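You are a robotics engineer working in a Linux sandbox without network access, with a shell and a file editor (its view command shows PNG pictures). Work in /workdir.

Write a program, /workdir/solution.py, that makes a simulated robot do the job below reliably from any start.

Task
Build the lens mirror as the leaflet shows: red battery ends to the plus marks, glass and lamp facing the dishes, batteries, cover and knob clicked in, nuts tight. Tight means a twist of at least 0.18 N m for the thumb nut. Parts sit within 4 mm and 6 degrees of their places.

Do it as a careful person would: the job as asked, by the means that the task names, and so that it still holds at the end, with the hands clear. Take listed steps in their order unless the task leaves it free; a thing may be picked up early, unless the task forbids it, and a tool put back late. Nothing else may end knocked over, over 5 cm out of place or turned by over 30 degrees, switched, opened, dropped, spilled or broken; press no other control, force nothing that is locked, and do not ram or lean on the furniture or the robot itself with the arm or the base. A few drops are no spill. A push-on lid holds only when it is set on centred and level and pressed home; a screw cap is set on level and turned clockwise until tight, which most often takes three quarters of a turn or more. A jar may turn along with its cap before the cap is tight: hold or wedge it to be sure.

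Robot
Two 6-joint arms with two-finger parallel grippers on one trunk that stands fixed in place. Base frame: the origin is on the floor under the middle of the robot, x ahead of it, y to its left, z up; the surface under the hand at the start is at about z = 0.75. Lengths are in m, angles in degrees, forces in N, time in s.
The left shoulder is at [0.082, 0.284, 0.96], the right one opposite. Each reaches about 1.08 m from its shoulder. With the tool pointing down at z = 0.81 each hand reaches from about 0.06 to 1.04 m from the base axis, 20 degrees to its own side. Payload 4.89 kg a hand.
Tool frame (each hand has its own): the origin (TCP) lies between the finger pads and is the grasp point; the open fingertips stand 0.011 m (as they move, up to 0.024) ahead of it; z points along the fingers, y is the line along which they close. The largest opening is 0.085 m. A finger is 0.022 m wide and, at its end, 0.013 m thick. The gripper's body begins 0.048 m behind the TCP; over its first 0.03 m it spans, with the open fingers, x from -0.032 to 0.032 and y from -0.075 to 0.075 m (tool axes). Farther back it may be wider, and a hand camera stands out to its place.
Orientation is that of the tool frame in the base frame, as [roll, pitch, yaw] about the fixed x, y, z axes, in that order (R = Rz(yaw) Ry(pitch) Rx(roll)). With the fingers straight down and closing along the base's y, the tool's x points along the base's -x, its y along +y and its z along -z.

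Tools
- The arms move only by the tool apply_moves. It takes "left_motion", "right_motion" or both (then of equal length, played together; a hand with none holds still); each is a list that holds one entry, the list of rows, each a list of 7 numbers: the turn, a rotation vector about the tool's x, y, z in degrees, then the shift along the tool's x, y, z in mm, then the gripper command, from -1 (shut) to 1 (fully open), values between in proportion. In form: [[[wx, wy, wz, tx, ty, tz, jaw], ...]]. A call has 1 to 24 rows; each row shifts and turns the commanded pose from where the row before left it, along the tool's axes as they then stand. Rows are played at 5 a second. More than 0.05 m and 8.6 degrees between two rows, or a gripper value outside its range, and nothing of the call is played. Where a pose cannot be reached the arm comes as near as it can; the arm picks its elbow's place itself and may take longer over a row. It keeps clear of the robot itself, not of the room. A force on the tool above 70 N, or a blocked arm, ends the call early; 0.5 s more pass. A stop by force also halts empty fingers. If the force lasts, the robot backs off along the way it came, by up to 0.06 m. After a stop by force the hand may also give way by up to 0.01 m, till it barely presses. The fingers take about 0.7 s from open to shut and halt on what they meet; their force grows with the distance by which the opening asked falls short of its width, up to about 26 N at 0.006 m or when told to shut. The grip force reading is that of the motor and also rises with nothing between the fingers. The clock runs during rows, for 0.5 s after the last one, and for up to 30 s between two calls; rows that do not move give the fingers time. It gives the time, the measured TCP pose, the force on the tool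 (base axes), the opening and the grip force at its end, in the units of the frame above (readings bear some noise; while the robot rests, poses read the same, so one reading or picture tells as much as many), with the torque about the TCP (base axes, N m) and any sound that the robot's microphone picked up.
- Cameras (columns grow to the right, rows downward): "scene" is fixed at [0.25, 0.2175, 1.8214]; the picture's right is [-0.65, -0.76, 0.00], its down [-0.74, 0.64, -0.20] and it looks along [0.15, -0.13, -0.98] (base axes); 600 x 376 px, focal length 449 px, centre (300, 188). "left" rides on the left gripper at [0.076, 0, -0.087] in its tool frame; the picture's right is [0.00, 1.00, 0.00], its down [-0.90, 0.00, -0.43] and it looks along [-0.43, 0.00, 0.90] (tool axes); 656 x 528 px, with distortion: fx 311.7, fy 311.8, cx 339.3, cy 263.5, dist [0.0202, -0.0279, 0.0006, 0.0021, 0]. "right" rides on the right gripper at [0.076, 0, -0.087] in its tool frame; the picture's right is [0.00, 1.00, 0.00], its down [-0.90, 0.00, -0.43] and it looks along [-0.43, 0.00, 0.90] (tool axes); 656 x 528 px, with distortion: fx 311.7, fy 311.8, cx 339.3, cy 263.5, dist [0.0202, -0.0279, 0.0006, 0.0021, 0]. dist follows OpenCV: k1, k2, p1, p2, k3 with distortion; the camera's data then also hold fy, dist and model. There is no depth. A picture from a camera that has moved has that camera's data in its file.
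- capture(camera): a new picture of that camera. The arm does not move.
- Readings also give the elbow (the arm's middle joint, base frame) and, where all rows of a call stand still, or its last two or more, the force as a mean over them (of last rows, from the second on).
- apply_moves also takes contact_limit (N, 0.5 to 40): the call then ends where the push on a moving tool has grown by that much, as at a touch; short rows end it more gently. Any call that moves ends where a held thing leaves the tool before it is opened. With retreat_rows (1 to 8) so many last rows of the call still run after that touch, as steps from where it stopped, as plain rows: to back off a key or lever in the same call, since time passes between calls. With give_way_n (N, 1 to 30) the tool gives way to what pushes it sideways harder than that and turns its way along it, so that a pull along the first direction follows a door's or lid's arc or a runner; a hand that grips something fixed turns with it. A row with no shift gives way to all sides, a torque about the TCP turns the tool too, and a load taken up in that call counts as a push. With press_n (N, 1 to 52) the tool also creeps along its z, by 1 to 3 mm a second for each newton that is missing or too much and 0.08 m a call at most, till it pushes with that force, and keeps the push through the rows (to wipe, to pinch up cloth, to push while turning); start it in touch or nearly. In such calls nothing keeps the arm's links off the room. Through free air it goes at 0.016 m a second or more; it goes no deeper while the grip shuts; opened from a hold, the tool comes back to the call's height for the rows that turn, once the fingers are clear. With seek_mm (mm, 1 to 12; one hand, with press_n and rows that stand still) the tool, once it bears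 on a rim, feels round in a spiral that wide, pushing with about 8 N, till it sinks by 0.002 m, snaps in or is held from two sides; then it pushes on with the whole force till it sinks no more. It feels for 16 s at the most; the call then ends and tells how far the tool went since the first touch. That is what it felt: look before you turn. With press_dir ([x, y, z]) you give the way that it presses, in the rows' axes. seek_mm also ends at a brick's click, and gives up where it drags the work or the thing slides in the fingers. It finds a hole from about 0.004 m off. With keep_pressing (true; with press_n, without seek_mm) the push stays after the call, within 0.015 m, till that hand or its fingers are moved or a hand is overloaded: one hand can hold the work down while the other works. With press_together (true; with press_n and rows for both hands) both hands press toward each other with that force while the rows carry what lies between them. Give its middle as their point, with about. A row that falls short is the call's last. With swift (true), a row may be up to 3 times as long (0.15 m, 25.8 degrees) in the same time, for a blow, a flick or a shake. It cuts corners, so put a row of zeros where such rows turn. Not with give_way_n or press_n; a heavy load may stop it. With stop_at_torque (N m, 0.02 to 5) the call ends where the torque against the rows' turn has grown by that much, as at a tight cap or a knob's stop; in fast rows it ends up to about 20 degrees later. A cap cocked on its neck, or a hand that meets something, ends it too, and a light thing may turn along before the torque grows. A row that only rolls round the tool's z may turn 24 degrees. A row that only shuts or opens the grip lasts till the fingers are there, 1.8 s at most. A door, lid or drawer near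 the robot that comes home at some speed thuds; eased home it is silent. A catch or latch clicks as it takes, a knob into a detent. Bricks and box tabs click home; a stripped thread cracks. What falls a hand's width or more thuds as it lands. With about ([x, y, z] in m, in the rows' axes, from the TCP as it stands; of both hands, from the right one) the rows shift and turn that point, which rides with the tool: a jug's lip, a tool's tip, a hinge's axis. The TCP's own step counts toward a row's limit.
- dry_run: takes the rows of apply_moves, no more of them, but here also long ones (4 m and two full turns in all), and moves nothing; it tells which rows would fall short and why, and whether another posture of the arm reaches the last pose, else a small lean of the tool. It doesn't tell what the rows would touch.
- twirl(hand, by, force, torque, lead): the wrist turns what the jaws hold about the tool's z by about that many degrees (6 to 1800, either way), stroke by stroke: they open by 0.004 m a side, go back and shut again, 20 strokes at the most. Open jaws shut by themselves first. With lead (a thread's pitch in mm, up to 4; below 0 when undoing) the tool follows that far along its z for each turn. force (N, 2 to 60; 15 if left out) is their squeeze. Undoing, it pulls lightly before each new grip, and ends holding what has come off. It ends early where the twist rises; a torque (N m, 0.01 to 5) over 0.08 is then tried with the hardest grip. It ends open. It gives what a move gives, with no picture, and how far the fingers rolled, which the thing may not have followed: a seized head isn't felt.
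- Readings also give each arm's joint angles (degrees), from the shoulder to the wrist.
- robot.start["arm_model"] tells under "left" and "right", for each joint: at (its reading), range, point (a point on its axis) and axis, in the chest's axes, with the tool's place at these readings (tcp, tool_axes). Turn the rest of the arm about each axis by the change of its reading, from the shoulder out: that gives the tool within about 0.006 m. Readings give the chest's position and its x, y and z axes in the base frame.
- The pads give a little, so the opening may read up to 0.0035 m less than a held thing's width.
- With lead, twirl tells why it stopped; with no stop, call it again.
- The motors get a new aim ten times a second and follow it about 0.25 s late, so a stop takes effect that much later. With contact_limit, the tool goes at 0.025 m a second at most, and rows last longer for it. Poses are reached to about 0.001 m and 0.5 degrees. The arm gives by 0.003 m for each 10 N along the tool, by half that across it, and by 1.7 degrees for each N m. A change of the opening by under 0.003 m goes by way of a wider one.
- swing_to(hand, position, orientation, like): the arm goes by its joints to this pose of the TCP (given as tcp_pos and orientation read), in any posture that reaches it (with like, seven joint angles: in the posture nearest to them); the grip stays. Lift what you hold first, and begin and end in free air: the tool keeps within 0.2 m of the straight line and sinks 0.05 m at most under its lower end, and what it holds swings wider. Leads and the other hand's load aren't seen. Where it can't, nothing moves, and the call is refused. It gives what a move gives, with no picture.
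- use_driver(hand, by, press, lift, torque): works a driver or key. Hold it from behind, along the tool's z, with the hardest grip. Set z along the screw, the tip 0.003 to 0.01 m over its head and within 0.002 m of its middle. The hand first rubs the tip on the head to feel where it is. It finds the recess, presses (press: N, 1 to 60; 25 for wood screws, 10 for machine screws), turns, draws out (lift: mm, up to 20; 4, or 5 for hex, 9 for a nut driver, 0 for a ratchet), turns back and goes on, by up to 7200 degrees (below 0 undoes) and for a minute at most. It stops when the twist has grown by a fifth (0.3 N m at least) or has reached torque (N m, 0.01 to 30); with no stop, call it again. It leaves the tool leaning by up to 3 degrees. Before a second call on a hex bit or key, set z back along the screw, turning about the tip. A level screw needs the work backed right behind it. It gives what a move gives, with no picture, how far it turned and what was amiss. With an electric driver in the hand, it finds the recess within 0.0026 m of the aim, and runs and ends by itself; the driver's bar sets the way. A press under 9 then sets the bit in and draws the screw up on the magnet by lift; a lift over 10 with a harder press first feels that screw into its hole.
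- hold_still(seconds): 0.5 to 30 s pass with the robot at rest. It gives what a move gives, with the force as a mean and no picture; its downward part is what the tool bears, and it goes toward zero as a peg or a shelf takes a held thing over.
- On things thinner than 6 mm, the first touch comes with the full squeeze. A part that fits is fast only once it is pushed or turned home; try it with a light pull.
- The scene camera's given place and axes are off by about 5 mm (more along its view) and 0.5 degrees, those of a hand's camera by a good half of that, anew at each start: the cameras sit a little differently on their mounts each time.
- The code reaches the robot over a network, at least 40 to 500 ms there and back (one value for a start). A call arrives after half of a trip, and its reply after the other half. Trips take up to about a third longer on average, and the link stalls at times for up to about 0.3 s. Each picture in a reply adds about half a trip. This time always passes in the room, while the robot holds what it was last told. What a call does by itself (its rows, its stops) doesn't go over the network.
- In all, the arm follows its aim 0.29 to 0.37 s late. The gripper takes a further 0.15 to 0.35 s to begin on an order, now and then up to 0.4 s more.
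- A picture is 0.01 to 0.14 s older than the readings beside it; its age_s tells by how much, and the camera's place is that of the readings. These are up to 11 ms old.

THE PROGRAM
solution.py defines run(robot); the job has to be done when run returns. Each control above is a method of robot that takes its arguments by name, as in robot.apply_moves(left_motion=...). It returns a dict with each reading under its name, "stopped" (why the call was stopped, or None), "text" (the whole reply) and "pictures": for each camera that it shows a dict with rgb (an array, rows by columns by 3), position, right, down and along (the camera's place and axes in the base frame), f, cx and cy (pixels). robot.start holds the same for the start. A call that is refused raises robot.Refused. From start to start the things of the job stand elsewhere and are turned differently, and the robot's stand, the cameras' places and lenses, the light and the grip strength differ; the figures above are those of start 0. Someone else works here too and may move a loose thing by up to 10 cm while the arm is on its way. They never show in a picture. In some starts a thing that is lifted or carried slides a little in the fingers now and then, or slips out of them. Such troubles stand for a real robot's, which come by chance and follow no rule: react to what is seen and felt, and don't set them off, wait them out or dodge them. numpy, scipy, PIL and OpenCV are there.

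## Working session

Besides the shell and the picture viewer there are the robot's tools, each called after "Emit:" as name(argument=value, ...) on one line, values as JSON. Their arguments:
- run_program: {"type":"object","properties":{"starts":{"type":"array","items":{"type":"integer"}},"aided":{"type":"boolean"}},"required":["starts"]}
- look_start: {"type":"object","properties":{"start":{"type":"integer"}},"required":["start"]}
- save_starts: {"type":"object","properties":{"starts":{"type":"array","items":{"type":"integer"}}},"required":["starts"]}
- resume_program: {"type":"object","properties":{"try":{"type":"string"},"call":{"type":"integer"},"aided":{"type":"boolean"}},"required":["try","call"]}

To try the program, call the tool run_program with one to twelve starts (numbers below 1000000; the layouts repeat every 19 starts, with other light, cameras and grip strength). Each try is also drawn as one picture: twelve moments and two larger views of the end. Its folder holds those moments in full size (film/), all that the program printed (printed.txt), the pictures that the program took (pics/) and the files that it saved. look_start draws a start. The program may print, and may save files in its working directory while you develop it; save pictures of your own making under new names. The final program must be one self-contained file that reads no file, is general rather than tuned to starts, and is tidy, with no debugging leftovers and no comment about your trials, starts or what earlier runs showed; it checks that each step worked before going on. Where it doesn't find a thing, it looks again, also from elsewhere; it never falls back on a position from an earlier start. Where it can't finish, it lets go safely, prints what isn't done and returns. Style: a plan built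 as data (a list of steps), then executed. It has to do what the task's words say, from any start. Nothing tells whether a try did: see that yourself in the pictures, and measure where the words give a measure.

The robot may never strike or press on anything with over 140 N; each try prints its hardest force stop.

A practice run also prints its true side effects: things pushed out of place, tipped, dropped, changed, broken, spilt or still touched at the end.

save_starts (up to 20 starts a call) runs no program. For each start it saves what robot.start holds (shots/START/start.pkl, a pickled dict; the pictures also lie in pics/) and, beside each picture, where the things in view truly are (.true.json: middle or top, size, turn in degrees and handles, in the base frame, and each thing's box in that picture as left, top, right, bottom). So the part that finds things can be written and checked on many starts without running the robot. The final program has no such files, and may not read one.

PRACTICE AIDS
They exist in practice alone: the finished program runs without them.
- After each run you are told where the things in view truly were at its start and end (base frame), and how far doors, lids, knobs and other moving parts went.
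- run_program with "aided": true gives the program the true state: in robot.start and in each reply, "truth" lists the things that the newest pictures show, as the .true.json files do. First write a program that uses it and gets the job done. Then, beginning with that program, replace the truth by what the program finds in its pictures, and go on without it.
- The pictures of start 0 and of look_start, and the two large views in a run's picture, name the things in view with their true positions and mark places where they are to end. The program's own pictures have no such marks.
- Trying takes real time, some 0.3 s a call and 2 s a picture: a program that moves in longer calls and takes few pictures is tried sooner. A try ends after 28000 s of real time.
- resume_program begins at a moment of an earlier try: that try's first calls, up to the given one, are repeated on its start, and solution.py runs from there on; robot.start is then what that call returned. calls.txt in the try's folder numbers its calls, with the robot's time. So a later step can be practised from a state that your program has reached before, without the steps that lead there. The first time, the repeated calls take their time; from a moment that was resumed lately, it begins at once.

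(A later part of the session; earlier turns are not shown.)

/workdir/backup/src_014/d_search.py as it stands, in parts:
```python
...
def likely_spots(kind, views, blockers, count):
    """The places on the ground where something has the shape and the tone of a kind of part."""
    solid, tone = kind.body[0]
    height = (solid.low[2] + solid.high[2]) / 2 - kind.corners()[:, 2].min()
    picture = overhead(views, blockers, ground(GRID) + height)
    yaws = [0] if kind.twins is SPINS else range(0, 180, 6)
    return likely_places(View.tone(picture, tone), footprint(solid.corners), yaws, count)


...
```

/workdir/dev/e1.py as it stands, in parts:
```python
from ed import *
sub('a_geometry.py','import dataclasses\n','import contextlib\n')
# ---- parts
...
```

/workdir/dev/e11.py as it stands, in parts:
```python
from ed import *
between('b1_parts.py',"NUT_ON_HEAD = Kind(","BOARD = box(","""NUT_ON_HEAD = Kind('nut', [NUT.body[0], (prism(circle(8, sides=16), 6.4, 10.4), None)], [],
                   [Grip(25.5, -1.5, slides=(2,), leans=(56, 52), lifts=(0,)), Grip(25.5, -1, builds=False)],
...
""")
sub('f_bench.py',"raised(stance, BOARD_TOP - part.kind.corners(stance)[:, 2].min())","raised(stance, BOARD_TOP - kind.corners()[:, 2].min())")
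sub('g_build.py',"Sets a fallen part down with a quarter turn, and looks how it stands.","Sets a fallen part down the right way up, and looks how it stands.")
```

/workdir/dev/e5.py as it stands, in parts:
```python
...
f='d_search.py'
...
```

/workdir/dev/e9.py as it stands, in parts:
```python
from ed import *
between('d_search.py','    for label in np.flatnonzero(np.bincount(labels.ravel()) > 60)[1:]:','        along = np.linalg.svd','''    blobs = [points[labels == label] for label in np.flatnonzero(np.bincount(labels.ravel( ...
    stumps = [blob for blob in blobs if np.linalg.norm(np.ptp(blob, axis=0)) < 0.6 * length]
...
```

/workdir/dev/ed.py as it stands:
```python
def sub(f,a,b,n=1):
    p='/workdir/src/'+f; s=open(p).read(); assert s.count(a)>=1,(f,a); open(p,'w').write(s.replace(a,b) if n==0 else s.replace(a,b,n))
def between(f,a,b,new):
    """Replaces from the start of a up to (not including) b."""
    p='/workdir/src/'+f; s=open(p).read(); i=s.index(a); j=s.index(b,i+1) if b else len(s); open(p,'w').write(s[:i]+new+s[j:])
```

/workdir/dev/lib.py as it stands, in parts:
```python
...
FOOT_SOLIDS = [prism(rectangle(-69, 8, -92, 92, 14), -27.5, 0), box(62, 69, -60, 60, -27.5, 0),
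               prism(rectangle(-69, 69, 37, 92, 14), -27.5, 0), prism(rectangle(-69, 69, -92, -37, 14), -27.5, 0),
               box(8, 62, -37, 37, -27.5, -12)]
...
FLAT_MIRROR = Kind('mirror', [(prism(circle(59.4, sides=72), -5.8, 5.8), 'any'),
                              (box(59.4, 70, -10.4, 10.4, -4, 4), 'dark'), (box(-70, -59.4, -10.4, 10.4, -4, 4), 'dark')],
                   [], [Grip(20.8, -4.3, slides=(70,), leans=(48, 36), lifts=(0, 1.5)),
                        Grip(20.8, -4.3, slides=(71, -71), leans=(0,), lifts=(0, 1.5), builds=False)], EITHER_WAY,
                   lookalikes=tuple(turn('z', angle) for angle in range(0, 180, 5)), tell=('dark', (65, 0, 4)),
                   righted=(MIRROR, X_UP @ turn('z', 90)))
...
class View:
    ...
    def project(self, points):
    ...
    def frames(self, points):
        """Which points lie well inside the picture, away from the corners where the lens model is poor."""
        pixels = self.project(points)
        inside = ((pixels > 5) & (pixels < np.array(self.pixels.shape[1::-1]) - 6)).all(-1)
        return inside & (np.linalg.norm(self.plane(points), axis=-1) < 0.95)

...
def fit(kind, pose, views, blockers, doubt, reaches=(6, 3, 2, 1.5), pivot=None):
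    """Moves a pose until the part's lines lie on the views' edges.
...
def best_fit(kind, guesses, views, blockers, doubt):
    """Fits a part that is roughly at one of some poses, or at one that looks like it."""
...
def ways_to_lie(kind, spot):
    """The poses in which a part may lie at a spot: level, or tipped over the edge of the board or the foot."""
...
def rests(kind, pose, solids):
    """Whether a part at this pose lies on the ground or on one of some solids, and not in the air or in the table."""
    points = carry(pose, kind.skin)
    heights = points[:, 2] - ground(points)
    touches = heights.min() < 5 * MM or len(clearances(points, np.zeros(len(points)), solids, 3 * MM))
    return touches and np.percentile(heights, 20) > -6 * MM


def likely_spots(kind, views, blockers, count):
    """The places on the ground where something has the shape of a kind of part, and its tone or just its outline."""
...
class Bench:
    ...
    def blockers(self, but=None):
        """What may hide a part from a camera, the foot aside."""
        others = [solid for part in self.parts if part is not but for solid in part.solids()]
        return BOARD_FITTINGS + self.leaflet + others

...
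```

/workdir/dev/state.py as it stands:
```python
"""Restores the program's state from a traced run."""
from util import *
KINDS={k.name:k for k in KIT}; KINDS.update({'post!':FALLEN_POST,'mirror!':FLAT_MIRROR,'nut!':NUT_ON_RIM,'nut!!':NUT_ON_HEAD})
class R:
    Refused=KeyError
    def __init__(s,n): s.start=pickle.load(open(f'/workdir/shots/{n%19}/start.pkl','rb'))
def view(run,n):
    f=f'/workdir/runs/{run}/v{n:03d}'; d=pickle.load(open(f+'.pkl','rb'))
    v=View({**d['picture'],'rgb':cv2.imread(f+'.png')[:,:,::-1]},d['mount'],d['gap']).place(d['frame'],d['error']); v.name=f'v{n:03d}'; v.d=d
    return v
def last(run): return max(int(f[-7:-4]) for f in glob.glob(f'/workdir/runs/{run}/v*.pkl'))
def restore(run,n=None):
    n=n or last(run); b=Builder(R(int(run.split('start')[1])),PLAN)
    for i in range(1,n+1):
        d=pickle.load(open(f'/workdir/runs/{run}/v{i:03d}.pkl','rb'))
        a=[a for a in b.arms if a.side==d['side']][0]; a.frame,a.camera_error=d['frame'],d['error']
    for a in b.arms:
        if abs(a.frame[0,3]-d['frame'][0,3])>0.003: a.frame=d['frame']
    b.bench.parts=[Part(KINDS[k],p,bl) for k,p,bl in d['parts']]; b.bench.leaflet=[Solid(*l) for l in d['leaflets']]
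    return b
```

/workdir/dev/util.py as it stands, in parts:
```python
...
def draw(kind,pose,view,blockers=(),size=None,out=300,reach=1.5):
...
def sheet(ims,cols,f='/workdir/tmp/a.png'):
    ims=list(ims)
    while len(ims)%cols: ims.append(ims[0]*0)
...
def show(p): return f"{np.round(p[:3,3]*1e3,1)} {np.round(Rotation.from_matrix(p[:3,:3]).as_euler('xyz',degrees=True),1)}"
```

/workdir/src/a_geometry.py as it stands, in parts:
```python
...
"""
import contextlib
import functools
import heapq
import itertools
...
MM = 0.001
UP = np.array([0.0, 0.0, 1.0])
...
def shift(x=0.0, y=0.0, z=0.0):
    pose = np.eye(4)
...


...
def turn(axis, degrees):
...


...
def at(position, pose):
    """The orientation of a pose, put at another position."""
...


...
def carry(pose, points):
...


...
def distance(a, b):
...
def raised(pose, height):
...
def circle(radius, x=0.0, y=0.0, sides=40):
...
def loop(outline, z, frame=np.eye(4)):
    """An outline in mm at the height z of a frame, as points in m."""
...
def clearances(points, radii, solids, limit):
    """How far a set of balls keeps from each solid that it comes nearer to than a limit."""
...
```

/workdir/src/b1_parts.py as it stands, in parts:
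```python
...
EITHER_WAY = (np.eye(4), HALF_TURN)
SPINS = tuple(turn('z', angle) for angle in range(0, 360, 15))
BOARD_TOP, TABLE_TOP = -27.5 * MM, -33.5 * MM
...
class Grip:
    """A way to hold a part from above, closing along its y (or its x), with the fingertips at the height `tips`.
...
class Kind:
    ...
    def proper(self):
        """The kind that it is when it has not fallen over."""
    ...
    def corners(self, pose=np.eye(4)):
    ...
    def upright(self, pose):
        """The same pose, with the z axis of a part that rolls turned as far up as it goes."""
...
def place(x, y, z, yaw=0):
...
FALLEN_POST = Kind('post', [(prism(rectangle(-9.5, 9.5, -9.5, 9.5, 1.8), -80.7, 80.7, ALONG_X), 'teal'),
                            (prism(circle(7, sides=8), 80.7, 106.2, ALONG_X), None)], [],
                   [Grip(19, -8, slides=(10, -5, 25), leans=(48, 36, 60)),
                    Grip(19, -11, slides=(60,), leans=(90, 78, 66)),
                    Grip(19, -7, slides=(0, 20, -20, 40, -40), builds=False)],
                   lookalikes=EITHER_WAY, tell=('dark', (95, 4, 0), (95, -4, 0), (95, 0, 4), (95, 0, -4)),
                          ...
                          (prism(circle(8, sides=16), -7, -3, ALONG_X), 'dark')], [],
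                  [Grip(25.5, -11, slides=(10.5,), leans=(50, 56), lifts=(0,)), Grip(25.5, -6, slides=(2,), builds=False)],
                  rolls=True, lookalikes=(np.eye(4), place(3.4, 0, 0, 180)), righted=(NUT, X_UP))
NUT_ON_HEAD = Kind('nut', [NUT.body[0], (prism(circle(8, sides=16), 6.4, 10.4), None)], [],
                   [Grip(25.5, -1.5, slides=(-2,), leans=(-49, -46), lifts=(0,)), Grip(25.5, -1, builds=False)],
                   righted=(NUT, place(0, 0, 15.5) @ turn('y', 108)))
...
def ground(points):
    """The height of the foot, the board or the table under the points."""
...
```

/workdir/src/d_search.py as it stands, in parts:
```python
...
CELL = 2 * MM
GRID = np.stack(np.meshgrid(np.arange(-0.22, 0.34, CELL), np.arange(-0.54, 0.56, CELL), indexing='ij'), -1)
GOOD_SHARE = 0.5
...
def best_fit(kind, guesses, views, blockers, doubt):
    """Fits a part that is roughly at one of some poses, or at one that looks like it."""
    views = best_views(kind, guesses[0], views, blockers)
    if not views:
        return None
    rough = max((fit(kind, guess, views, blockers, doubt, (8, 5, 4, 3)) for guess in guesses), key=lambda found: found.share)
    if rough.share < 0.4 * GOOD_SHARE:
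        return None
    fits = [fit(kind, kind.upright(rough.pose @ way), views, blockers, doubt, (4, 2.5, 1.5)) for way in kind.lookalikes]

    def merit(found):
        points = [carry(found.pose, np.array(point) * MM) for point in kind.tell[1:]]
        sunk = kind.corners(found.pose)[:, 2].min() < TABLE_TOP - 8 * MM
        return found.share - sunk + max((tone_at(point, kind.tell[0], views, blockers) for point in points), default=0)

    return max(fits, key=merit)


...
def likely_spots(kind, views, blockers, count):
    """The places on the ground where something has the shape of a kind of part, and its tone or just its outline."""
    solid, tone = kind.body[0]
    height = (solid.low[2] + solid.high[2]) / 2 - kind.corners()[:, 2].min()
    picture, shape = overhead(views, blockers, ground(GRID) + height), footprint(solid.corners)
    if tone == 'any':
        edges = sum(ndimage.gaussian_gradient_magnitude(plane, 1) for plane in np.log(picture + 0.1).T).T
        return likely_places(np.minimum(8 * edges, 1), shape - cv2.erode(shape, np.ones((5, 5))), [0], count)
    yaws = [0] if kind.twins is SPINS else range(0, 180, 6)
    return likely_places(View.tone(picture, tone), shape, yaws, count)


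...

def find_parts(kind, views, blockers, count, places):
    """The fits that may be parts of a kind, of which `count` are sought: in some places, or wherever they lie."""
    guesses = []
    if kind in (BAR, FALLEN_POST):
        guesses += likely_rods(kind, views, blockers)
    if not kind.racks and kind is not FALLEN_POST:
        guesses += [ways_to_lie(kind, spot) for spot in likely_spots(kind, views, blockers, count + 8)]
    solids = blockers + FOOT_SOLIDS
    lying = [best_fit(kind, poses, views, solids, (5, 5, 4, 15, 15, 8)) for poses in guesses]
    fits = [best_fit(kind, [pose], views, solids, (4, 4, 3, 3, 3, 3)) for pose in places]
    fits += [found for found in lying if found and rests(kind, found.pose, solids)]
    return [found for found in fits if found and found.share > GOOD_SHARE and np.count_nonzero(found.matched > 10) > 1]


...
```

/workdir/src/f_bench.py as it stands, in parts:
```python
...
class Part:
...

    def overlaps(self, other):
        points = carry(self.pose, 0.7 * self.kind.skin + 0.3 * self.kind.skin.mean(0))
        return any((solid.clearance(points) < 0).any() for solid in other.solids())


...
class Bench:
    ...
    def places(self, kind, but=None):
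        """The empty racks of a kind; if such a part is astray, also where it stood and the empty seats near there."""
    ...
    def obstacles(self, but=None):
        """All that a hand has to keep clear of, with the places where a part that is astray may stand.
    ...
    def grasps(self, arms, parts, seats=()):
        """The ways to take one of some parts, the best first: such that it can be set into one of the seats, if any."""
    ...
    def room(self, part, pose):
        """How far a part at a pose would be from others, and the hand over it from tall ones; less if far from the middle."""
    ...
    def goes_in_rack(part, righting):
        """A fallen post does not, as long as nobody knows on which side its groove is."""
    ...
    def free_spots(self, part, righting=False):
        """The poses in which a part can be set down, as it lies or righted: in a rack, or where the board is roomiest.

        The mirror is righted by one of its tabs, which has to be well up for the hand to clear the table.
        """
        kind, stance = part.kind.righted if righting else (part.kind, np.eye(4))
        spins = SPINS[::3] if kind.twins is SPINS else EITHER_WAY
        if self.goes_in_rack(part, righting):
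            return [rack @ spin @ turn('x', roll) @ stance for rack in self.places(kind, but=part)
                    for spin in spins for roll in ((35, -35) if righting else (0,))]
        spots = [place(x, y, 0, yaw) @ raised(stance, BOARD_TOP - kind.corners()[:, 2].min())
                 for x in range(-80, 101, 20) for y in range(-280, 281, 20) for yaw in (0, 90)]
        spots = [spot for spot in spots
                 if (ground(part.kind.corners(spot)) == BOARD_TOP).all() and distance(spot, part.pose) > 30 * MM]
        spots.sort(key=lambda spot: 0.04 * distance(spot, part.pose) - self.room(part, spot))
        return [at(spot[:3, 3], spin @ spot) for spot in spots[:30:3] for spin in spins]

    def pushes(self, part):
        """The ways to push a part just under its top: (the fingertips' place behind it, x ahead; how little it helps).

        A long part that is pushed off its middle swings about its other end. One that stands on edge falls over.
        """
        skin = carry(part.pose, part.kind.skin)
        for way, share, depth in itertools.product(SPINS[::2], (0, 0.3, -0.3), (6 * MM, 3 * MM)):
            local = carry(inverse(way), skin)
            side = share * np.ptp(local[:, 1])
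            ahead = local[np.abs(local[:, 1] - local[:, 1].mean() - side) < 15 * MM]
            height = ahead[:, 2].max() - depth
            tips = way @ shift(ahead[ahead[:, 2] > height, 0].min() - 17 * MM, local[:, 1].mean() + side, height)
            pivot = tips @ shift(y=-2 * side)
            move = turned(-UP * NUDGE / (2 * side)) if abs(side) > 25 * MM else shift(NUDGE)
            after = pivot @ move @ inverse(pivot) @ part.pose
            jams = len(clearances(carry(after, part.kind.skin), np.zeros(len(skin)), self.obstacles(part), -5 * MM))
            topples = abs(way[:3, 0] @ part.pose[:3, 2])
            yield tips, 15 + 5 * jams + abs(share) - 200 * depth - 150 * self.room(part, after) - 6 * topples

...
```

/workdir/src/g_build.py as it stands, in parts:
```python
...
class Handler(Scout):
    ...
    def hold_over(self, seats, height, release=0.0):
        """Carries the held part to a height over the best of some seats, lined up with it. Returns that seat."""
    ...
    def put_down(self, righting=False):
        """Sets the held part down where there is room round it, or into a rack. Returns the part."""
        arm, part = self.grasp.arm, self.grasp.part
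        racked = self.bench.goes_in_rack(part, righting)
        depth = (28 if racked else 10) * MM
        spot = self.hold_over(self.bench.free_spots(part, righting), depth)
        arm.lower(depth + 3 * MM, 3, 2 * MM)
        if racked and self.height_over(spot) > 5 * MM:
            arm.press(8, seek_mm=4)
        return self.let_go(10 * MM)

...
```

```bash
cd /workdir/runs; awk '/^\[715 /{p=1} /^\[75[1-9] /{p=0} p' 015_start9/trace.txt | grep -v DRY | cut -c1-230 | sed 's/frame.*//' | head -70
```

```text
[715 1326]    . r apply 17  [-10.8, -175.0, 44.0] [-178.8, -0.2, -178.0] f [-1.0, -1.1, -0.3] tz -0.01 gap 0.0426 
[715 1326]  GRASP right True part [-40.0,-179.9,-21.1] [-0.0,-1.3,-88.1] hold [-2.0,30.0,20.2] [-180.0,0.0,-90.0] 0.042 5.7
[716 1326]    pic v107 right drift 0.16
[716 1326]   FIT lamp bar ['v107'] 2 [244] [222] 0.91 [-40.3,-179.8,-20.4] [0.0,-2.3,-88.1] moved [-0.2,0.1,0.7] [-1.0,-0.1,-0.0] est-true [0.1, 0.5, -0.1] tilt 0 yaw -178.0
[717 1328]    . r apply 3  [-9.3, -174.4, 39.4] [-177.9, -0.1, -178.0] f [-0.2, -0.2, -0.8] tz 0.0 gap 0.0426 
[718 1329]    . r apply 3  [-10.7, -174.8, 39.6] [-177.9, -0.1, -178.0] f [-0.8, 0.9, -0.9] tz -0.01 gap 0.0426 
[719 1330]    . r apply 3  [-10.7, -174.7, 39.7] [-177.6, 0.3, -178.0] f [-0.2, -0.4, -0.4] tz 0.04 gap 0.0426 
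[720 1332]    . r apply 3  [-10.7, -174.7, 39.6] [-177.6, 0.3, -178.0] f [0.2, -0.4, -0.5] tz -0.03 gap 0.0426 
[721 1335]    . r apply 11 {'contact_limit': 6} [-11.2, -176.0, 0.1] [-177.5, -0.4, -178.0] f [0.2, 0.5, 0.1] tz 0.0 gap 0.0426 
[722 1336]    . r apply 3  [-9.7, -175.9, 0.2] [-177.9, -0.1, -178.0] f [-0.5, 0.6, 0.0] tz -0.01 gap 0.0426 
[723 1337]    . r apply 3  [-9.7, -175.9, 0.2] [-177.9, -0.1, -178.0] f [0.8, -0.5, -0.7] tz 0.01 gap 0.0426 
[724 1339]    . r apply 3  [-10.4, -176.8, 0.3] [-177.9, -0.1, -178.0] f [0.3, 0.6, 0.9] tz 0.05 gap 0.0426 
[725 1340]    . r apply 3  [-11.1, -175.9, -0.5] [-177.7, 0.2, -178.4] f [-0.8, -0.4, -0.8] tz 0.04 gap 0.0426 
[726 1342]    . r apply 1  [-11.1, -175.9, -0.3] [-177.6, 0.2, -178.4] f [-0.2, -0.2, -0.6] tz -0.01 gap 0.0303 
[727 1344]    . r apply 7 {'contact_limit': 12} [-11.3, -175.4, 28.8] [-177.6, 0.2, -178.4] f [-0.6, -0.1, -0.8] tz -0.02 gap 0.0303 
[727 1344]  LIFTED lamp bar
[729 1348]    . r apply 12  [8.8, -218.6, 24.7] [179.8, -0.1, -179.8] f [0.3, 0.3, -0.6] tz 0.0 top 13 gap 0.0303 
[730 1348]    pic v108 right drift 0.28
[730 1348]   FIT lamp bar ['v108'] 1.5 [169] [146] 0.86 [-20.8,-220.6,4.7] [-0.1,0.2,-89.6] moved [-0.3,-0.0,0.3] [0.0,0.1,0.3] est-true [-0.5, 0.7, 0.1] tilt 3 yaw -179.0
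[730 1348]   FIT lamp bar ['v108'] 2.5 [169] [142] 0.84 [-20.9,-220.6,4.7] [-0.1,0.2,-89.6] moved [-0.4,-0.0,0.3] [0.0,0.1,0.3] est-true [-0.5, 0.7, 0.2] tilt 3 yaw -179.0
[730 1348]   FIT lamp bar ['v108'] 2.5 [169] [143] 0.85 [-20.9,-220.6,4.7] [-0.1,0.3,-89.6] moved [-0.4,-0.0,0.3] [0.0,0.1,0.3] est-true [-0.5, 0.7, 0.2] tilt 3 yaw -179.0
[730 1348]   HOLD [-1.8,29.6,19.8] [-180.0,0.1,-90.3] 
[731 1350]    . r apply 5  [10.3, -217.6, 14.4] [-179.6, 0.5, 179.6] f [-2.4, 0.5, 14.0] tz -0.03 gap 0.0303 
[732 1351]    . r apply 3  [10.8, -217.5, 13.3] [-179.7, 0.3, 179.6] f [-3.3, 2.5, 23.0] tz 0.0 gap 0.0302 
[733 1352]    . r apply 3  [10.9, -217.6, 12.9] [-179.9, 0.3, 179.6] f [-0.6, 2.9, 26.8] tz -0.01 gap 0.0302 
[734 1354]    . r apply 3  [10.8, -217.5, 12.5] [179.8, 0.5, 179.8] f [2.0, 3.7, 32.0] tz -0.12 gap 0.0302 
[735 1354]    pic v109 right drift 0.16
[735 1354]   FIT lamp bar ['v109'] 1.5 [169] [160] 0.95 [-17.6,-218.8,-7.0] [0.3,0.2,-90.4] moved [1.1,0.5,0.4] [-0.0,0.2,-0.5] est-true [0.8, 0.5, -0.5] tilt 2 yaw 180.0
[735 1354]   FIT lamp bar ['v109'] 2.5 [168] [162] 0.96 [-18.8,-218.9,-6.5] [0.7,0.1,-90.4] moved [-0.1,0.5,0.9] [-0.1,-0.3,-0.5] est-true [-0.4, 0.4, -0.1] tilt 2 yaw 180.0
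[735 1354]   FIT lamp bar ['v109'] 2.5 [168] [162] 0.96 [-18.8,-218.9,-6.6] [0.7,0.2,-90.4] moved [-0.1,0.5,0.8] [-0.0,-0.3,-0.5] est-true [-0.3, 0.4, -0.1] tilt 2 yaw 180.0
[735 1354]   HOLD [-1.5,28.5,19.4] [180.0,0.2,-89.9] 
[736 1355]    . r apply 3  [10.1, -217.9, 10.1] [179.5, 0.4, -179.9] f [6.1, 6.6, 34.6] tz -0.14 gap 0.0306 
[737 1356]    . r apply 3  [9.7, -218.4, 9.3] [180.0, 0.4, -179.9] f [4.8, 5.8, 35.0] tz -0.07 gap 0.0306 
[738 1358]    . r apply 3  [9.2, -218.8, 8.4] [-179.9, 0.0, -179.6] f [4.0, 6.4, 34.0] tz -0.1 gap 0.0306 
[739 1359]    . r apply 3  [8.5, -219.0, 8.4] [-179.7, 0.3, -179.7] f [6.8, 4.0, 33.8] tz -0.01 gap 0.0306 
[740 1359]    pic v110 right drift 0.14
[740 1359]   FIT lamp bar ['v110'] 1.5 [177] [116] 0.66 [-19.9,-220.3,-9.6] [-2.1,-0.3,-89.6] moved [0.1,0.5,1.7] [0.0,2.2,0.2] est-true [0.5, 1.0, -3.2] tilt 2 yaw -180.0
[740 1359]   FIT lamp bar ['v110'] 2.5 [166] [160] 0.96 [-20.6,-220.7,-6.6] [0.6,-0.4,-90.0] moved [-0.6,0.1,4.6] [-0.1,-0.5,-0.1] est-true [-0.2, 0.6, -0.2] tilt 2 yaw -180.0
[740 1359]   FIT lamp bar ['v110'] 2.5 [166] [160] 0.96 [-20.5,-220.7,-6.7] [0.6,-0.4,-90.0] moved [-0.5,0.1,4.6] [-0.0,-0.5,-0.1] est-true [-0.1, 0.6, -0.2] tilt 2 yaw -180.0
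[740 1359]   HOLD [-1.5,29.2,14.6] [179.9,-0.3,-89.7] 
[741 1361]    . r apply 3  [8.2, -219.3, 5.0] [-179.9, -0.4, -179.7] f [2.4, 2.0, 35.0] tz -0.06 gap 0.0299 
[742 1362]    . r apply 3  [7.9, -219.2, 4.5] [-179.7, -0.4, -179.7] f [1.5, 0.8, 35.6] tz -0.01 gap 0.0299 
[743 1364]    . r apply 3  [8.1, -219.2, 4.2] [179.8, -0.5, -179.6] f [-1.7, -0.8, 35.8] tz 0.02 gap 0.0299 
[744 1365]    . r apply 3  [8.5, -218.6, 2.6] [179.9, -0.5, -179.6] f [-2.7, -2.1, 35.3] tz 0.05 gap 0.0299 
[745 1365]    pic v111 right drift 0.07
[745 1365]   FIT lamp bar ['v111'] 1.5 [172] [104] 0.6 [-20.8,-219.9,-10.1] [-2.6,-0.0,-89.2] moved [-0.0,0.3,1.7] [-0.1,2.4,0.8] est-true [-0.5, 1.4, -3.7] tilt 2 yaw -180.0
[745 1365]   FIT lamp bar ['v111'] 2.5 [160] [155] 0.97 [-20.9,-220.4,-6.7] [0.6,-0.0,-89.6] moved [-0.0,-0.3,5.2] [-0.1,-0.9,0.4] est-true [-0.5, 0.9, -0.2] tilt 2 yaw -180.0
[745 1365]   FIT lamp bar ['v111'] 2.5 [160] [155] 0.97 [-20.9,-220.4,-6.7] [0.6,-0.1,-89.6] moved [-0.0,-0.3,5.2] [-0.1,-0.9,0.4] est-true [-0.5, 0.9, -0.2] tilt 2 yaw -180.0
[745 1365]   HOLD [-1.5,29.4,8.9] [179.9,-1.1,-90.1] 
[746 1366]    . r apply 3  [9.5, -217.5, -1.5] [179.8, -1.0, -179.8] f [-2.4, -2.1, 33.5] tz 0.03 gap 0.0299 
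[747 1368]    . r apply 3  [9.7, -217.8, -1.5] [179.6, -1.1, -179.8] f [-2.2, 2.9, 33.5] tz 0.02 gap 0.0299 
[748 1369]    . r apply 3  [9.8, -217.7, -1.6] [-179.9, -1.2, 179.9] f [-0.5, 1.4, 32.1] tz 0.11 gap 0.0299 
[749 1370]    . r apply 3  [9.7, -218.0, -1.6] [179.9, -1.1, 179.7] f [1.6, 2.3, 32.3] tz 0.03 gap 0.0299 
[750 1370]    pic v112 right drift 0.37
[750 1370]   FIT lamp bar ['v112'] 1.5 [168] [116] 0.69 [-19.3,-219.2,-9.5] [-2.0,-0.2,-89.8] moved [0.4,0.3,1.5] [-0.1,2.0,0.5] est-true [1.1, 1.1, -3.0] tilt 2 yaw 180.0
[750 1370]   FIT lamp bar ['v112'] 2.5 [158] [153] 0.97 [-20.1,-219.6,-6.9] [0.6,-0.1,-90.2] moved [-0.4,-0.1,4.0] [-0.1,-0.6,0.1] est-true [0.4, 0.7, -0.5] tilt 2 yaw 180.0
[750 1370]   FIT lamp bar ['v112'] 2.5 [158] [153] 0.97 [-20.1,-219.6,-6.9] [0.6,-0.1,-90.2] moved [-0.4,-0.1,4.0] [-0.1,-0.6,0.1] est-true [0.4, 0.7, -0.5] tilt 2 yaw 180.0
[750 1370]   FIT lamp bar ['v112'] 2.5 [160] [154] 0.96 [-19.0,-219.5,-7.2] [0.3,-0.1,-90.2] moved [0.7,-0.0,3.7] [-0.0,-0.3,0.2] est-true [1.4, 0.8, -0.8] tilt 2 yaw 180.0
[750 1370]   HOLD [-1.6,29.8,4.6] [179.8,-1.8,-90.2] 
[750 1370] TROUBLE <run_path>.Trouble: the lamp bar does not keep still in the fingers
```

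```bash
cd /workdir/dev; python - <<'E'
from state import *
ims=[cv2.imread(f'/workdir/runs/015_start9/v{i:03d}.png') for i in (108,113,114)]+[cv2.imread(f'/workdir/runs/015_start12/v{i:03d}.png') for i in (57,85,86)]
sheet(ims,3,'/workdir/tmp/c.png')
E
```

```text
(no output)
```

View /workdir/tmp/c.png

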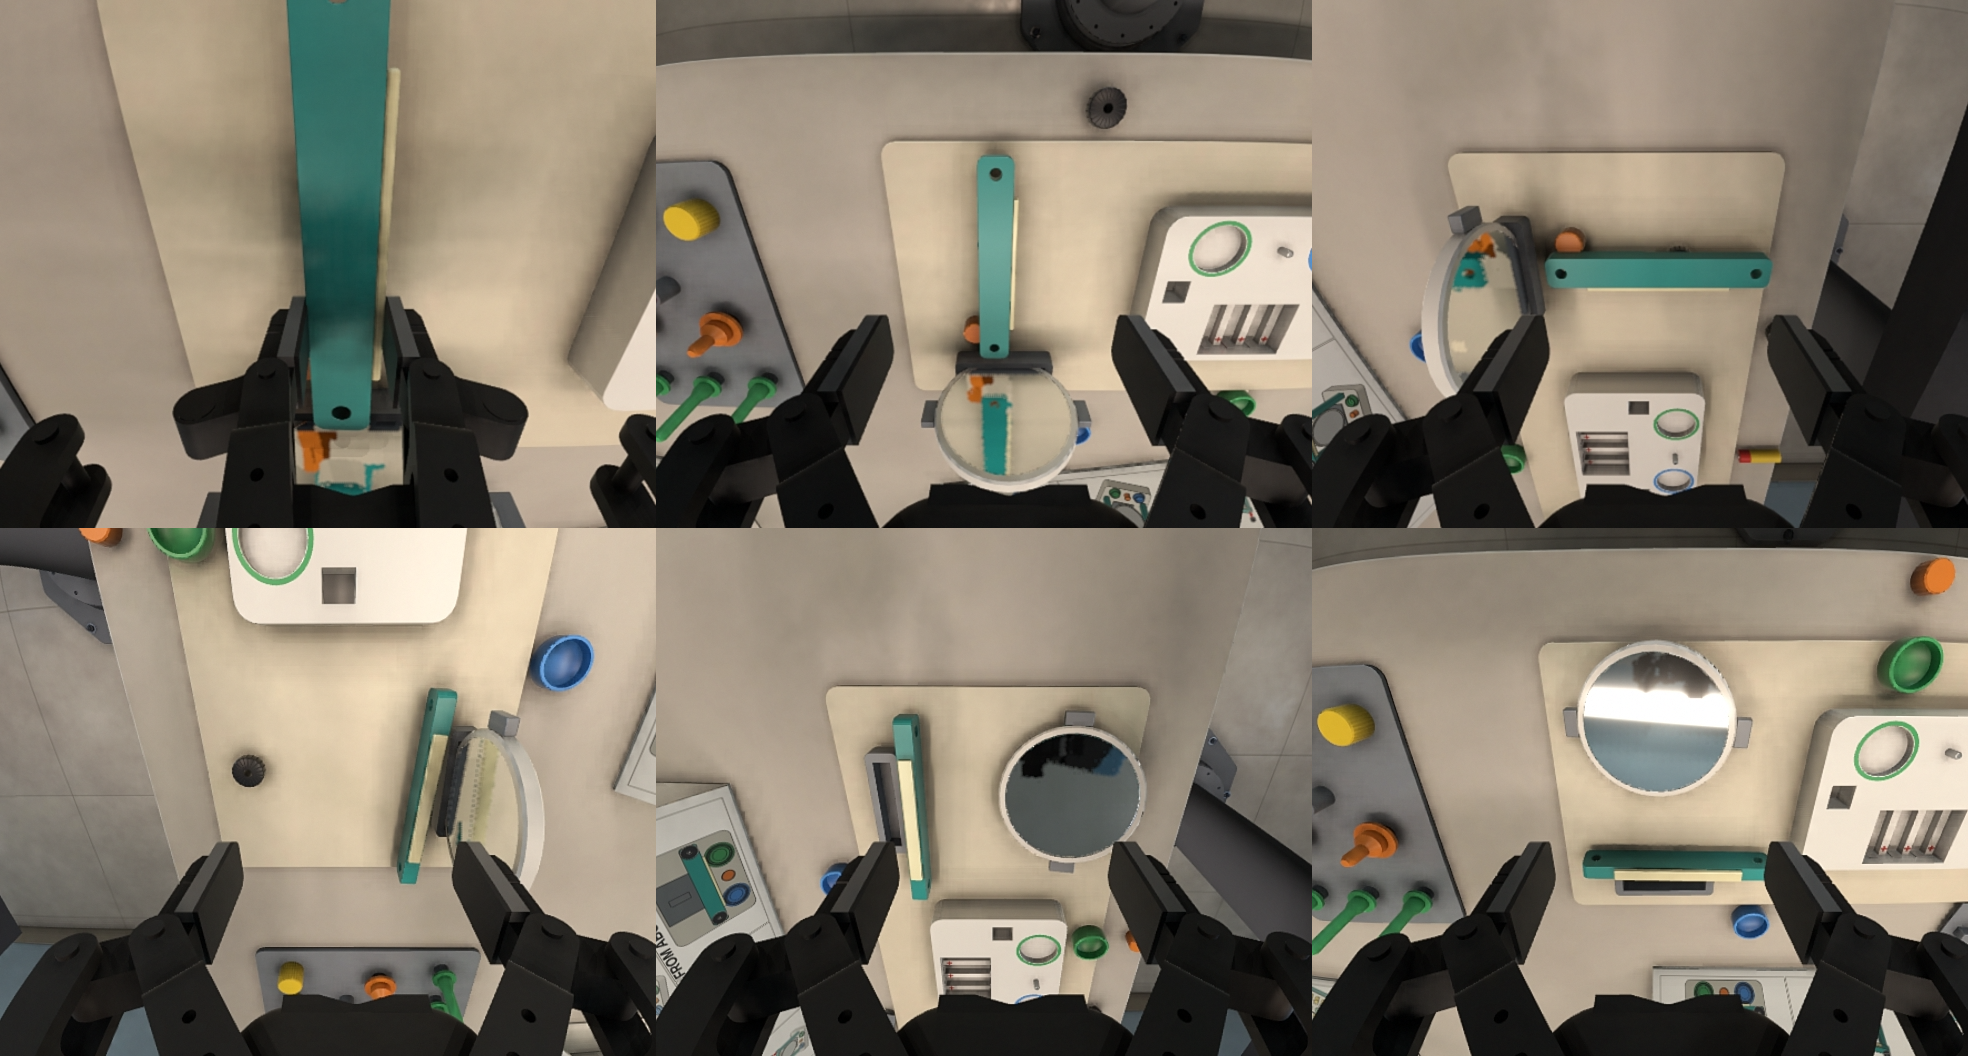

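```bash
cd /workdir/dev; cat > t_flat.py <<'E'
from state import *
run=sys.argv[1]; n=int(sys.argv[2]); b=restore(run,n); V=[view(run,i) for i in range(n,n+3)]
B=b.bench.blockers(); kind=FLAT_MIRROR
print({(tuple(np.round((np.array(t['centre'])-V[0].d['foot'])*1e3).tolist()),t['tilt'],t['yaw']) for v in V for t in v.d['truth'] if t['name']=='round mirror'})
ims=[]
for spot in likely_spots(kind,V,B,4):
    t=time.time(); f=best_fit(kind,ways_to_lie(kind,spot),V,B+FOOT_SOLIDS,(5,5,4,15,15,8))
    print(show(spot),f and (show(f.pose),f.seen,f.matched,rests(kind,f.pose,B)),round(time.time()-t))
    if f: ims+=[draw(kind,f.pose,v,B,out=330) for v in V]
if ims: sheet(ims[:6],3)
E
python t_flat.py 015_start12 85; for s in 2 4 6; do grep -A12 "FORCED mirror" /workdir/runs/015_start$s/trace.txt | grep "pic v" | head -1; done
```

```text
{((-59.0, -221.0, -11.0), 83, 88.0)}
[158. 152.   0.] [0. 0. 0.] None 0
[-220.  100.    0.] [0. 0. 0.] None 0
[338. 184.   0.] [0. 0. 0.] None 0
[-220.   40.    0.] [0. 0. 0.] None 0
[1360 2412]    pic v187 right drift 0.13
[806 1555]    pic v115 right drift 0.06
[3386 4970]    pic v435 left drift 0.26
```

View /workdir/tmp/a.png

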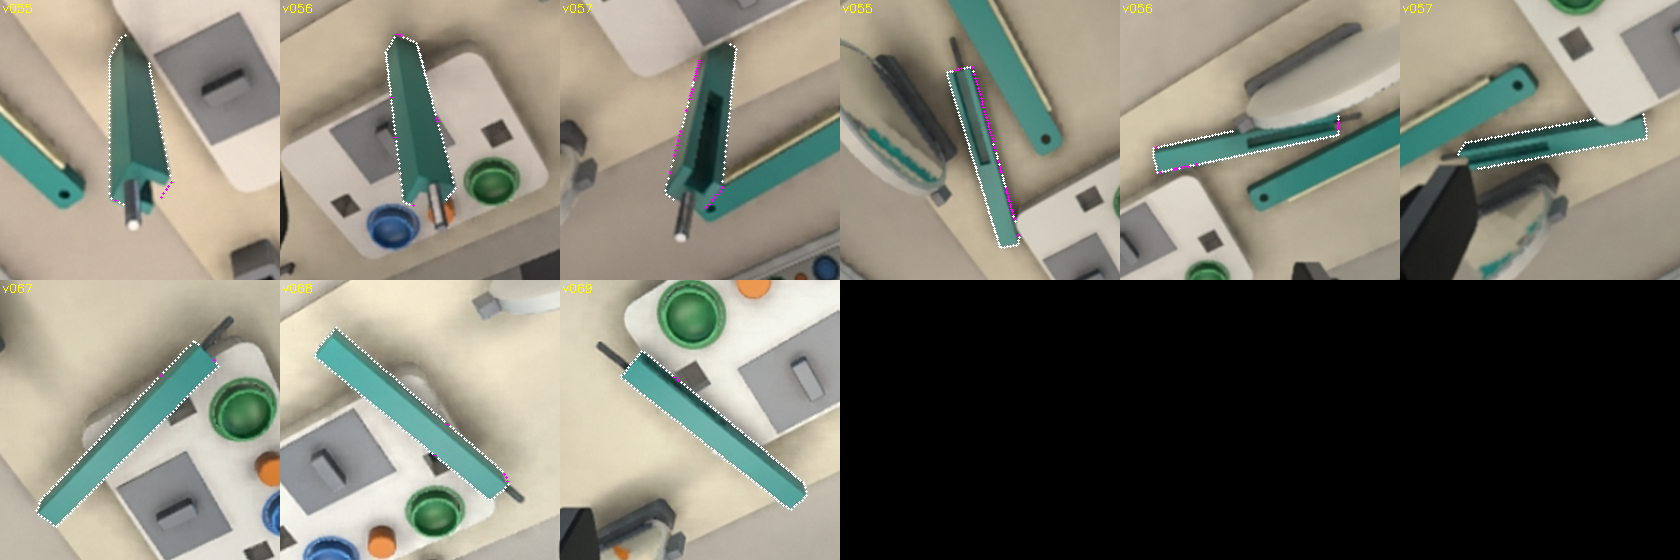

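```bash
cd /workdir/runs; for r in 015_* 012_*; do echo $r $(tail -1 $r/trace.txt); done; echo; for r in 008_* 010_* 011_* 012_* 013_* 014_*; do awk -v r=$r '/STEP/{s=$4" "$5} /FORCED/{f=1} /left the tool|slipped from/{ if(!f) print r, s, $1,$2} /STEP/{f=0}' $r/trace.txt | awk '!seen[$1 $2 $3]++'; done; grep -c "^\[.*LIFTED" 011_*/trace.txt 012_*/trace.txt 013_*/trace.txt 014_*/trace.txt | awk -F: '{s+=$2} END{print "lifts",s}'
```

```text
015_start10 [3276 6530] . r apply 1 [-102.7, -538.8, 316.9] [179.9, -0.1, -180.0] f [0.4, 0.1, -0.2] tz -0.03 gap 0.0852
015_start12 [707 1584] . r apply 10 [-152.7, -439.5, 315.8] [-179.7, -0.2, 179.7] f [0.2, -0.2, 0.0] tz 0.0 gap 0.0849
015_start2 [1739 3190] . r apply 1 [0.0, -588.9, 318.3] [-180.0, 0.2, -179.9] f [0.7, 0.4, 0.5] tz -0.02 gap 0.0242
015_start4 [995 1958] . r apply 9 [-53.3, -536.4, 317.5] [-179.8, -0.3, -179.9] f [-0.6, 0.4, 0.2] tz 0.0 gap 0.085
015_start6 [3577 5397] . r apply 10 [-51.8, -489.4, 316.4] [179.6, -0.1, -179.8] f [0.5, 0.3, 0.1] tz 0.0 gap 0.0853
015_start9 [1000 1864] . r apply 14 [-2.5, -489.6, 318.5] [179.9, -0.2, 179.9] f [-0.2, 0.3, 0.2] tz 0.03 gap 0.0271
012_start1 [588 1232] END pics 92 cpu 263
012_start10 [727 1919] END pics 101 cpu 130
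012_start12 [765 1713] END pics 102 cpu 166
012_start13 [695 1660] END pics 99 cpu 150
012_start14 [751 1682] END pics 102 cpu 142
012_start18 [767 1831] END pics 105 cpu 145
012_start2 [746 1730] END pics 101 cpu 143
012_start3 [1127 2102] END pics 242 cpu 183
012_start4 [786 1836] END pics 109 cpu 156
012_start5 [685 1781] END pics 95 cpu 124
012_start6 [692 1563] END pics 95 cpu 129
012_start9 [783 1732] END pics 111 cpu 166

011_start18 middle battery [79 164]
011_start7 right battery [199 367]
012_start12 left battery [125 221]
012_start3 right post [411 866]
012_start4 middle battery [83 156]
012_start4 left battery [156 298]
013_start1 left battery [196 390]
014_start0 middle battery [77 171]
014_start11 right nut [685 1293]
014_start16 right battery [200 388]
014_start16 battery cover [281 534]
014_start8 left post [510 967]
lifts 334awk: fatal: cannot open file `010_start0/trace.txt' for reading: No such file or directory
```

```bash
cd /workdir/dev; cat > e12.py <<'E'
from ed import *
# nuts
sub('b1_parts.py',"leans=(50, 56), lifts=(0,)), Grip(25.5, -6","leans=(50, 56)), Grip(25.5, -6")
sub('b1_parts.py',"leans=(-49, -46), lifts=(0,)), Grip(25.5, -1, builds=False)],","leans=(-48, -44)), Grip(25.5, -1, builds=False)], SPINS,")
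# spots
between('f_bench.py','        spins = SPINS[::3] if kind.twins is SPINS else EITHER_WAY','    def pushes(','''        spins = SPINS[::3] if kind.proper.twins is SPINS else EITHER_WAY
        if self.goes_in_rack(part, righting):
            return [rack @ spin @ turn('x', roll) @ stance for rack in self.places(kind, but=part)
                    for spin in spins for roll in ((35, -35) if righting else (0,))]
        spots = [place(x, y, 0, yaw) @ raised(stance, BOARD_TOP - kind.corners()[:, 2].min())
                 for x in range(-80, 101, 20) for y in range(-280, 281, 20) for yaw in (0, 90)]
        others = self.blockers(part) + FOOT_SOLIDS
        spots = [spot for spot in spots if (ground(part.kind.corners(spot)) == BOARD_TOP).all()
                 and distance(spot, part.pose) > 30 * MM and not Part(part.kind, spot).touches(others, 4 * MM)]
        spots.sort(key=lambda spot: 0.04 * distance(spot, part.pose) - self.room(part, spot))
        return [at(spot[:3, 3], spin @ spot) for spot in spots[:30:3] for spin in spins]

    def handy_spots(self, arms, part):
        """The free spots for a held part; for one that has fallen over, those from which it could then be righted."""
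        spots = self.free_spots(part)
        if not part.kind.righted:
            return spots
        aims, rest = self.free_spots(part, righting=True)[::3], copy.copy(self)
        rest.parts = [other for other in self.parts if other is not part]
        handy = (spot for spot in spots if any(rest.grasps(arms, [Part(part.kind, spot)], aims)))
        return list(itertools.islice(handy, 10)) or spots

''')
sub('f_bench.py','''    def overlaps(self, other):''','''    def touches(self, solids, margin):
        points = carry(self.pose, self.kind.skin)
        return len(clearances(points, np.zeros(len(points)), solids, margin)) > 0

    def overlaps(self, other):''')
sub('f_bench.py','''            jams = len(clearances(carry(after, part.kind.skin), np.zeros(len(skin)), self.obstacles(part), -5 * MM))
''','''            jams = Part(part.kind, after).touches(self.blockers(part) + FOOT_SOLIDS, -4 * MM)
''')
sub('a_geometry.py','import contextlib\n','import contextlib\nimport copy\n')
sub('g_build.py','''        spot = self.hold_over(self.bench.free_spots(part, righting), depth)
''','''        spots = self.bench.free_spots(part, righting) if righting else self.bench.handy_spots(self.arms, part)
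        spot = self.hold_over(spots, depth)
''')
# fits
between('d_search.py','    rough = max((fit(kind, guess','    def merit(found):','''    roughs = [fit(kind, guess, views, blockers, doubt, (8, 5, 4, 3)) for guess in guesses]
    rough = max(roughs, key=lambda found: found.share)
    if rough.share < 0.4 * GOOD_SHARE:
        return None
    roughs = sorted(roughs, key=lambda found: -found.share)[:1 + len(roughs) // 5]
    fits = [fit(kind, kind.upright(rough.pose @ way), views, blockers, doubt, (4, 2.5, 1.5))
            for rough in roughs for way in kind.lookalikes]

''')
sub('d_search.py','''    rough = max(roughs, key=lambda found: found.share)
    if rough.share < 0.4 * GOOD_SHARE:
        return None
    roughs = sorted(roughs, key=lambda found: -found.share)[:1 + len(roughs) // 5]
''','''    roughs = sorted(roughs, key=lambda found: -found.share)[:1 + len(roughs) // 5]
    if roughs[0].share < 0.4 * GOOD_SHARE:
        return None
''')
between('d_search.py',"    if tone == 'any':\n        edges","    yaws = [0] if","")
sub('d_search.py',"has the shape of a kind of part, and its tone or just its outline.","has the shape and the tone of a kind of part.")
sub('d_search.py','def find_parts(','''def likely_discs(views, blockers, count):
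    """The poses in which the mirror may lie, lean or stand (as FLAT_MIRROR): where its rim would be on edges in the views."""
    step, radius, reach = 2 * CELL, 57 * MM, 15
    heights = np.arange(TABLE_TOP, 0.14, step)
    points = np.stack(np.meshgrid(GRID[::2, 0, 0], GRID[0, ::2, 1], heights, indexing='ij'), -1)
    total, weights = np.zeros((2, *points.shape[:3]), np.float32)
    for view in views:
        planes = np.log(view.pixels / view.white + 0.1).transpose(2, 0, 1)
        edges = np.minimum(sum(ndimage.gaussian_gradient_magnitude(plane, 1) for plane in planes) / 0.05, 1)
        edges, mask = ndimage.gaussian_filter(edges, 2.5) - ndimage.gaussian_filter(edges, 9), view.mask(blockers)
        inside = view.frames(points)
        pixels = tuple(np.round(view.project(points[inside])).astype(int).T[::-1])
        total[inside] += (edges * mask)[pixels]
        weights[inside] += mask[pixels]
    layers = np.pad((total / (weights + 1)).transpose(2, 0, 1), ((0, 0), (reach, reach), (reach, reach)))
    poses = [raised(turn('z', yaw) @ turn('x', tilt), under + radius * np.sin(np.radians(tilt)) + 6 * MM * (tilt < 80))
             for tilt in range(0, 91, 10) for under in (TABLE_TOP, BOARD_TOP, -12 * MM, 0.0)
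             for yaw in np.linspace(0, 360, 1 + int(36 * np.sin(np.radians(tilt))), endpoint=False)]
    best, choice = np.zeros(total.shape[:2]), np.zeros(total.shape[:2], int)
    for index, pose in enumerate(poses):
        cells = np.round((loop(circle(radius / MM, sides=32), 0, pose) - TABLE_TOP * UP) / step).astype(int)
        score = sum(layers[z, reach + x:, reach + y:][:best.shape[0], :best.shape[1]] for x, y, z in cells)
        choice[score > best], best = index, np.maximum(best, score)
    peaks = sorted(map(tuple, np.argwhere(best == ndimage.maximum_filter(best, 5))), key=lambda peak: -best[peak])
    return [[shift(*points[peak][0, :2]) @ poses[choice[peak]]] for peak in peaks[:count]]


def find_parts(''')
sub('d_search.py','''    if not kind.racks and kind is not FALLEN_POST:
''','''    if kind is FLAT_MIRROR:
        guesses += likely_discs(views, blockers, 8)
    if not kind.proper.racks:
''')
E
python e12.py; python build.py; cat > t_flat.py <<'E'
from state import *
ims=[]
for c in sys.argv[2:]:
    s,n=c.split(':'); run='015_start'+s; n=int(n); b=restore(run,n); V=[view(run,i) for i in range(n,n+3)]
    B=b.bench.blockers(); kind=FLAT_MIRROR
    print(c,{(tuple(np.round((np.array(t['centre'])-V[0].d['foot'])*1e3).tolist()),t['tilt'],t['yaw']) for v in V for t in v.d['truth'] if t['name']=='round mirror'})
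    t=time.time(); G=likely_discs(V,B,4); print(round(time.time()-t)); F=[]
    for g in G:
        t=time.time(); f=best_fit(kind,g,V,B+FOOT_SOLIDS,(5,5,4,15,15,8))
        print('  ',show(g[0]),f and (show(f.pose),f.seen,f.matched,round(f.share,2),rests(kind,f.pose,B)),round(time.time()-t),flush=True); F+=[f] if f else []
    if F: ims+=[draw(kind,max(F,key=lambda f:f.score).pose,v,B,out=300) for v in V]
if ims: sheet(ims,3,f'/workdir/tmp/{sys.argv[1]}.png')
E
for s in 9 10; do grep -A12 "FORCED mirror" /workdir/runs/015_start$s/trace.txt | grep "pic v" | head -1; done
export OMP_NUM_THREADS=1; (python t_flat.py a 12:85 2:187 > /workdir/tmp/s1.txt 2>&1 &); python t_flat.py b 4:115 6:435; sleep 5; cat /workdir/tmp/s1.txt
```

```text
[858 1618]    pic v130 right drift 0.38
[3188 6312]    pic v453 left drift 0.25
4:115 {((-7.0, -220.0, 31.0), 0, -90.0)}
23
   [ 112.  -144.    21.9] [60.  0. 90.] None 0
   [ 112.  -124.    21.9] [60.  0. 90.] ('[ 116.1 -124.2   24.5] [ -45.2  -46.9 -126. ]', array([158,  72]), array([65, 15]), np.float64(0.35), np.True_) 2
   [ -12.  -384.    22.2] [50.  0.  0.] ('[  -9.8 -376.2   28.1] [-44.9 -24.  157.6]', array([170, 141,  93]), array([60,  0, 25]), np.float64(0.21), 0) 2
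   [  32.  -316.    22.6] [ 80.   0. 180.] None 0
6:435 {((1.0, 144.0, 31.0), 0, 0.0)}
18
   [128.  144.   56.1] [80. -0. 90.] None 0
   [132.  108.   28.6] [80. -0. 90.] None 0
   [132.   24.   22.6] [80. -0. 90.] ('[131.1  27.5  28.8] [-76.9  -6.9 -94.2]', array([119, 122,  37]), array([18, 22, 14]), np.float64(0.19), np.True_) 3
   [-48.  228.   22.6] [80.  0.  0.] None 0
12:85 {((-59.0, -221.0, -11.0), 83, 88.0)}
23
   [ -60. -220.   -6.] [0. 0. 0.] ('[ -59.3 -220.4  -15.5] [  2.  -10.7 158.8]', array([188, 166, 172]), array([104,  79,  62]), np.float64(0.47), np.True_) 3
   [  32.  -316.    28.6] [ 80.   0. 180.] None 0
   [ -16.  -392.    16.2] [50.  0.  0.] None 0
   [  60.  -376.     9.1] [40.  0.  0.] None 0
2:187 {((-0.0, -214.0, 31.0), 0, 180.0)}
20
   [   8.  -388.    16.2] [50.  0.  0.] None 0
   [  -8.  -388.    16.2] [50.  0.  0.] None 0
   [ -24.  -388.    16.2] [50.  0.  0.] ('[ -21.7 -388.    13.8] [-49.1  -7.2 173.9]', array([173, 128,  92]), array([69,  2,  0]), np.float64(0.18), np.True_) 2
   [  28.  -288.    32.1] [70.  0.  0.] None 0
```

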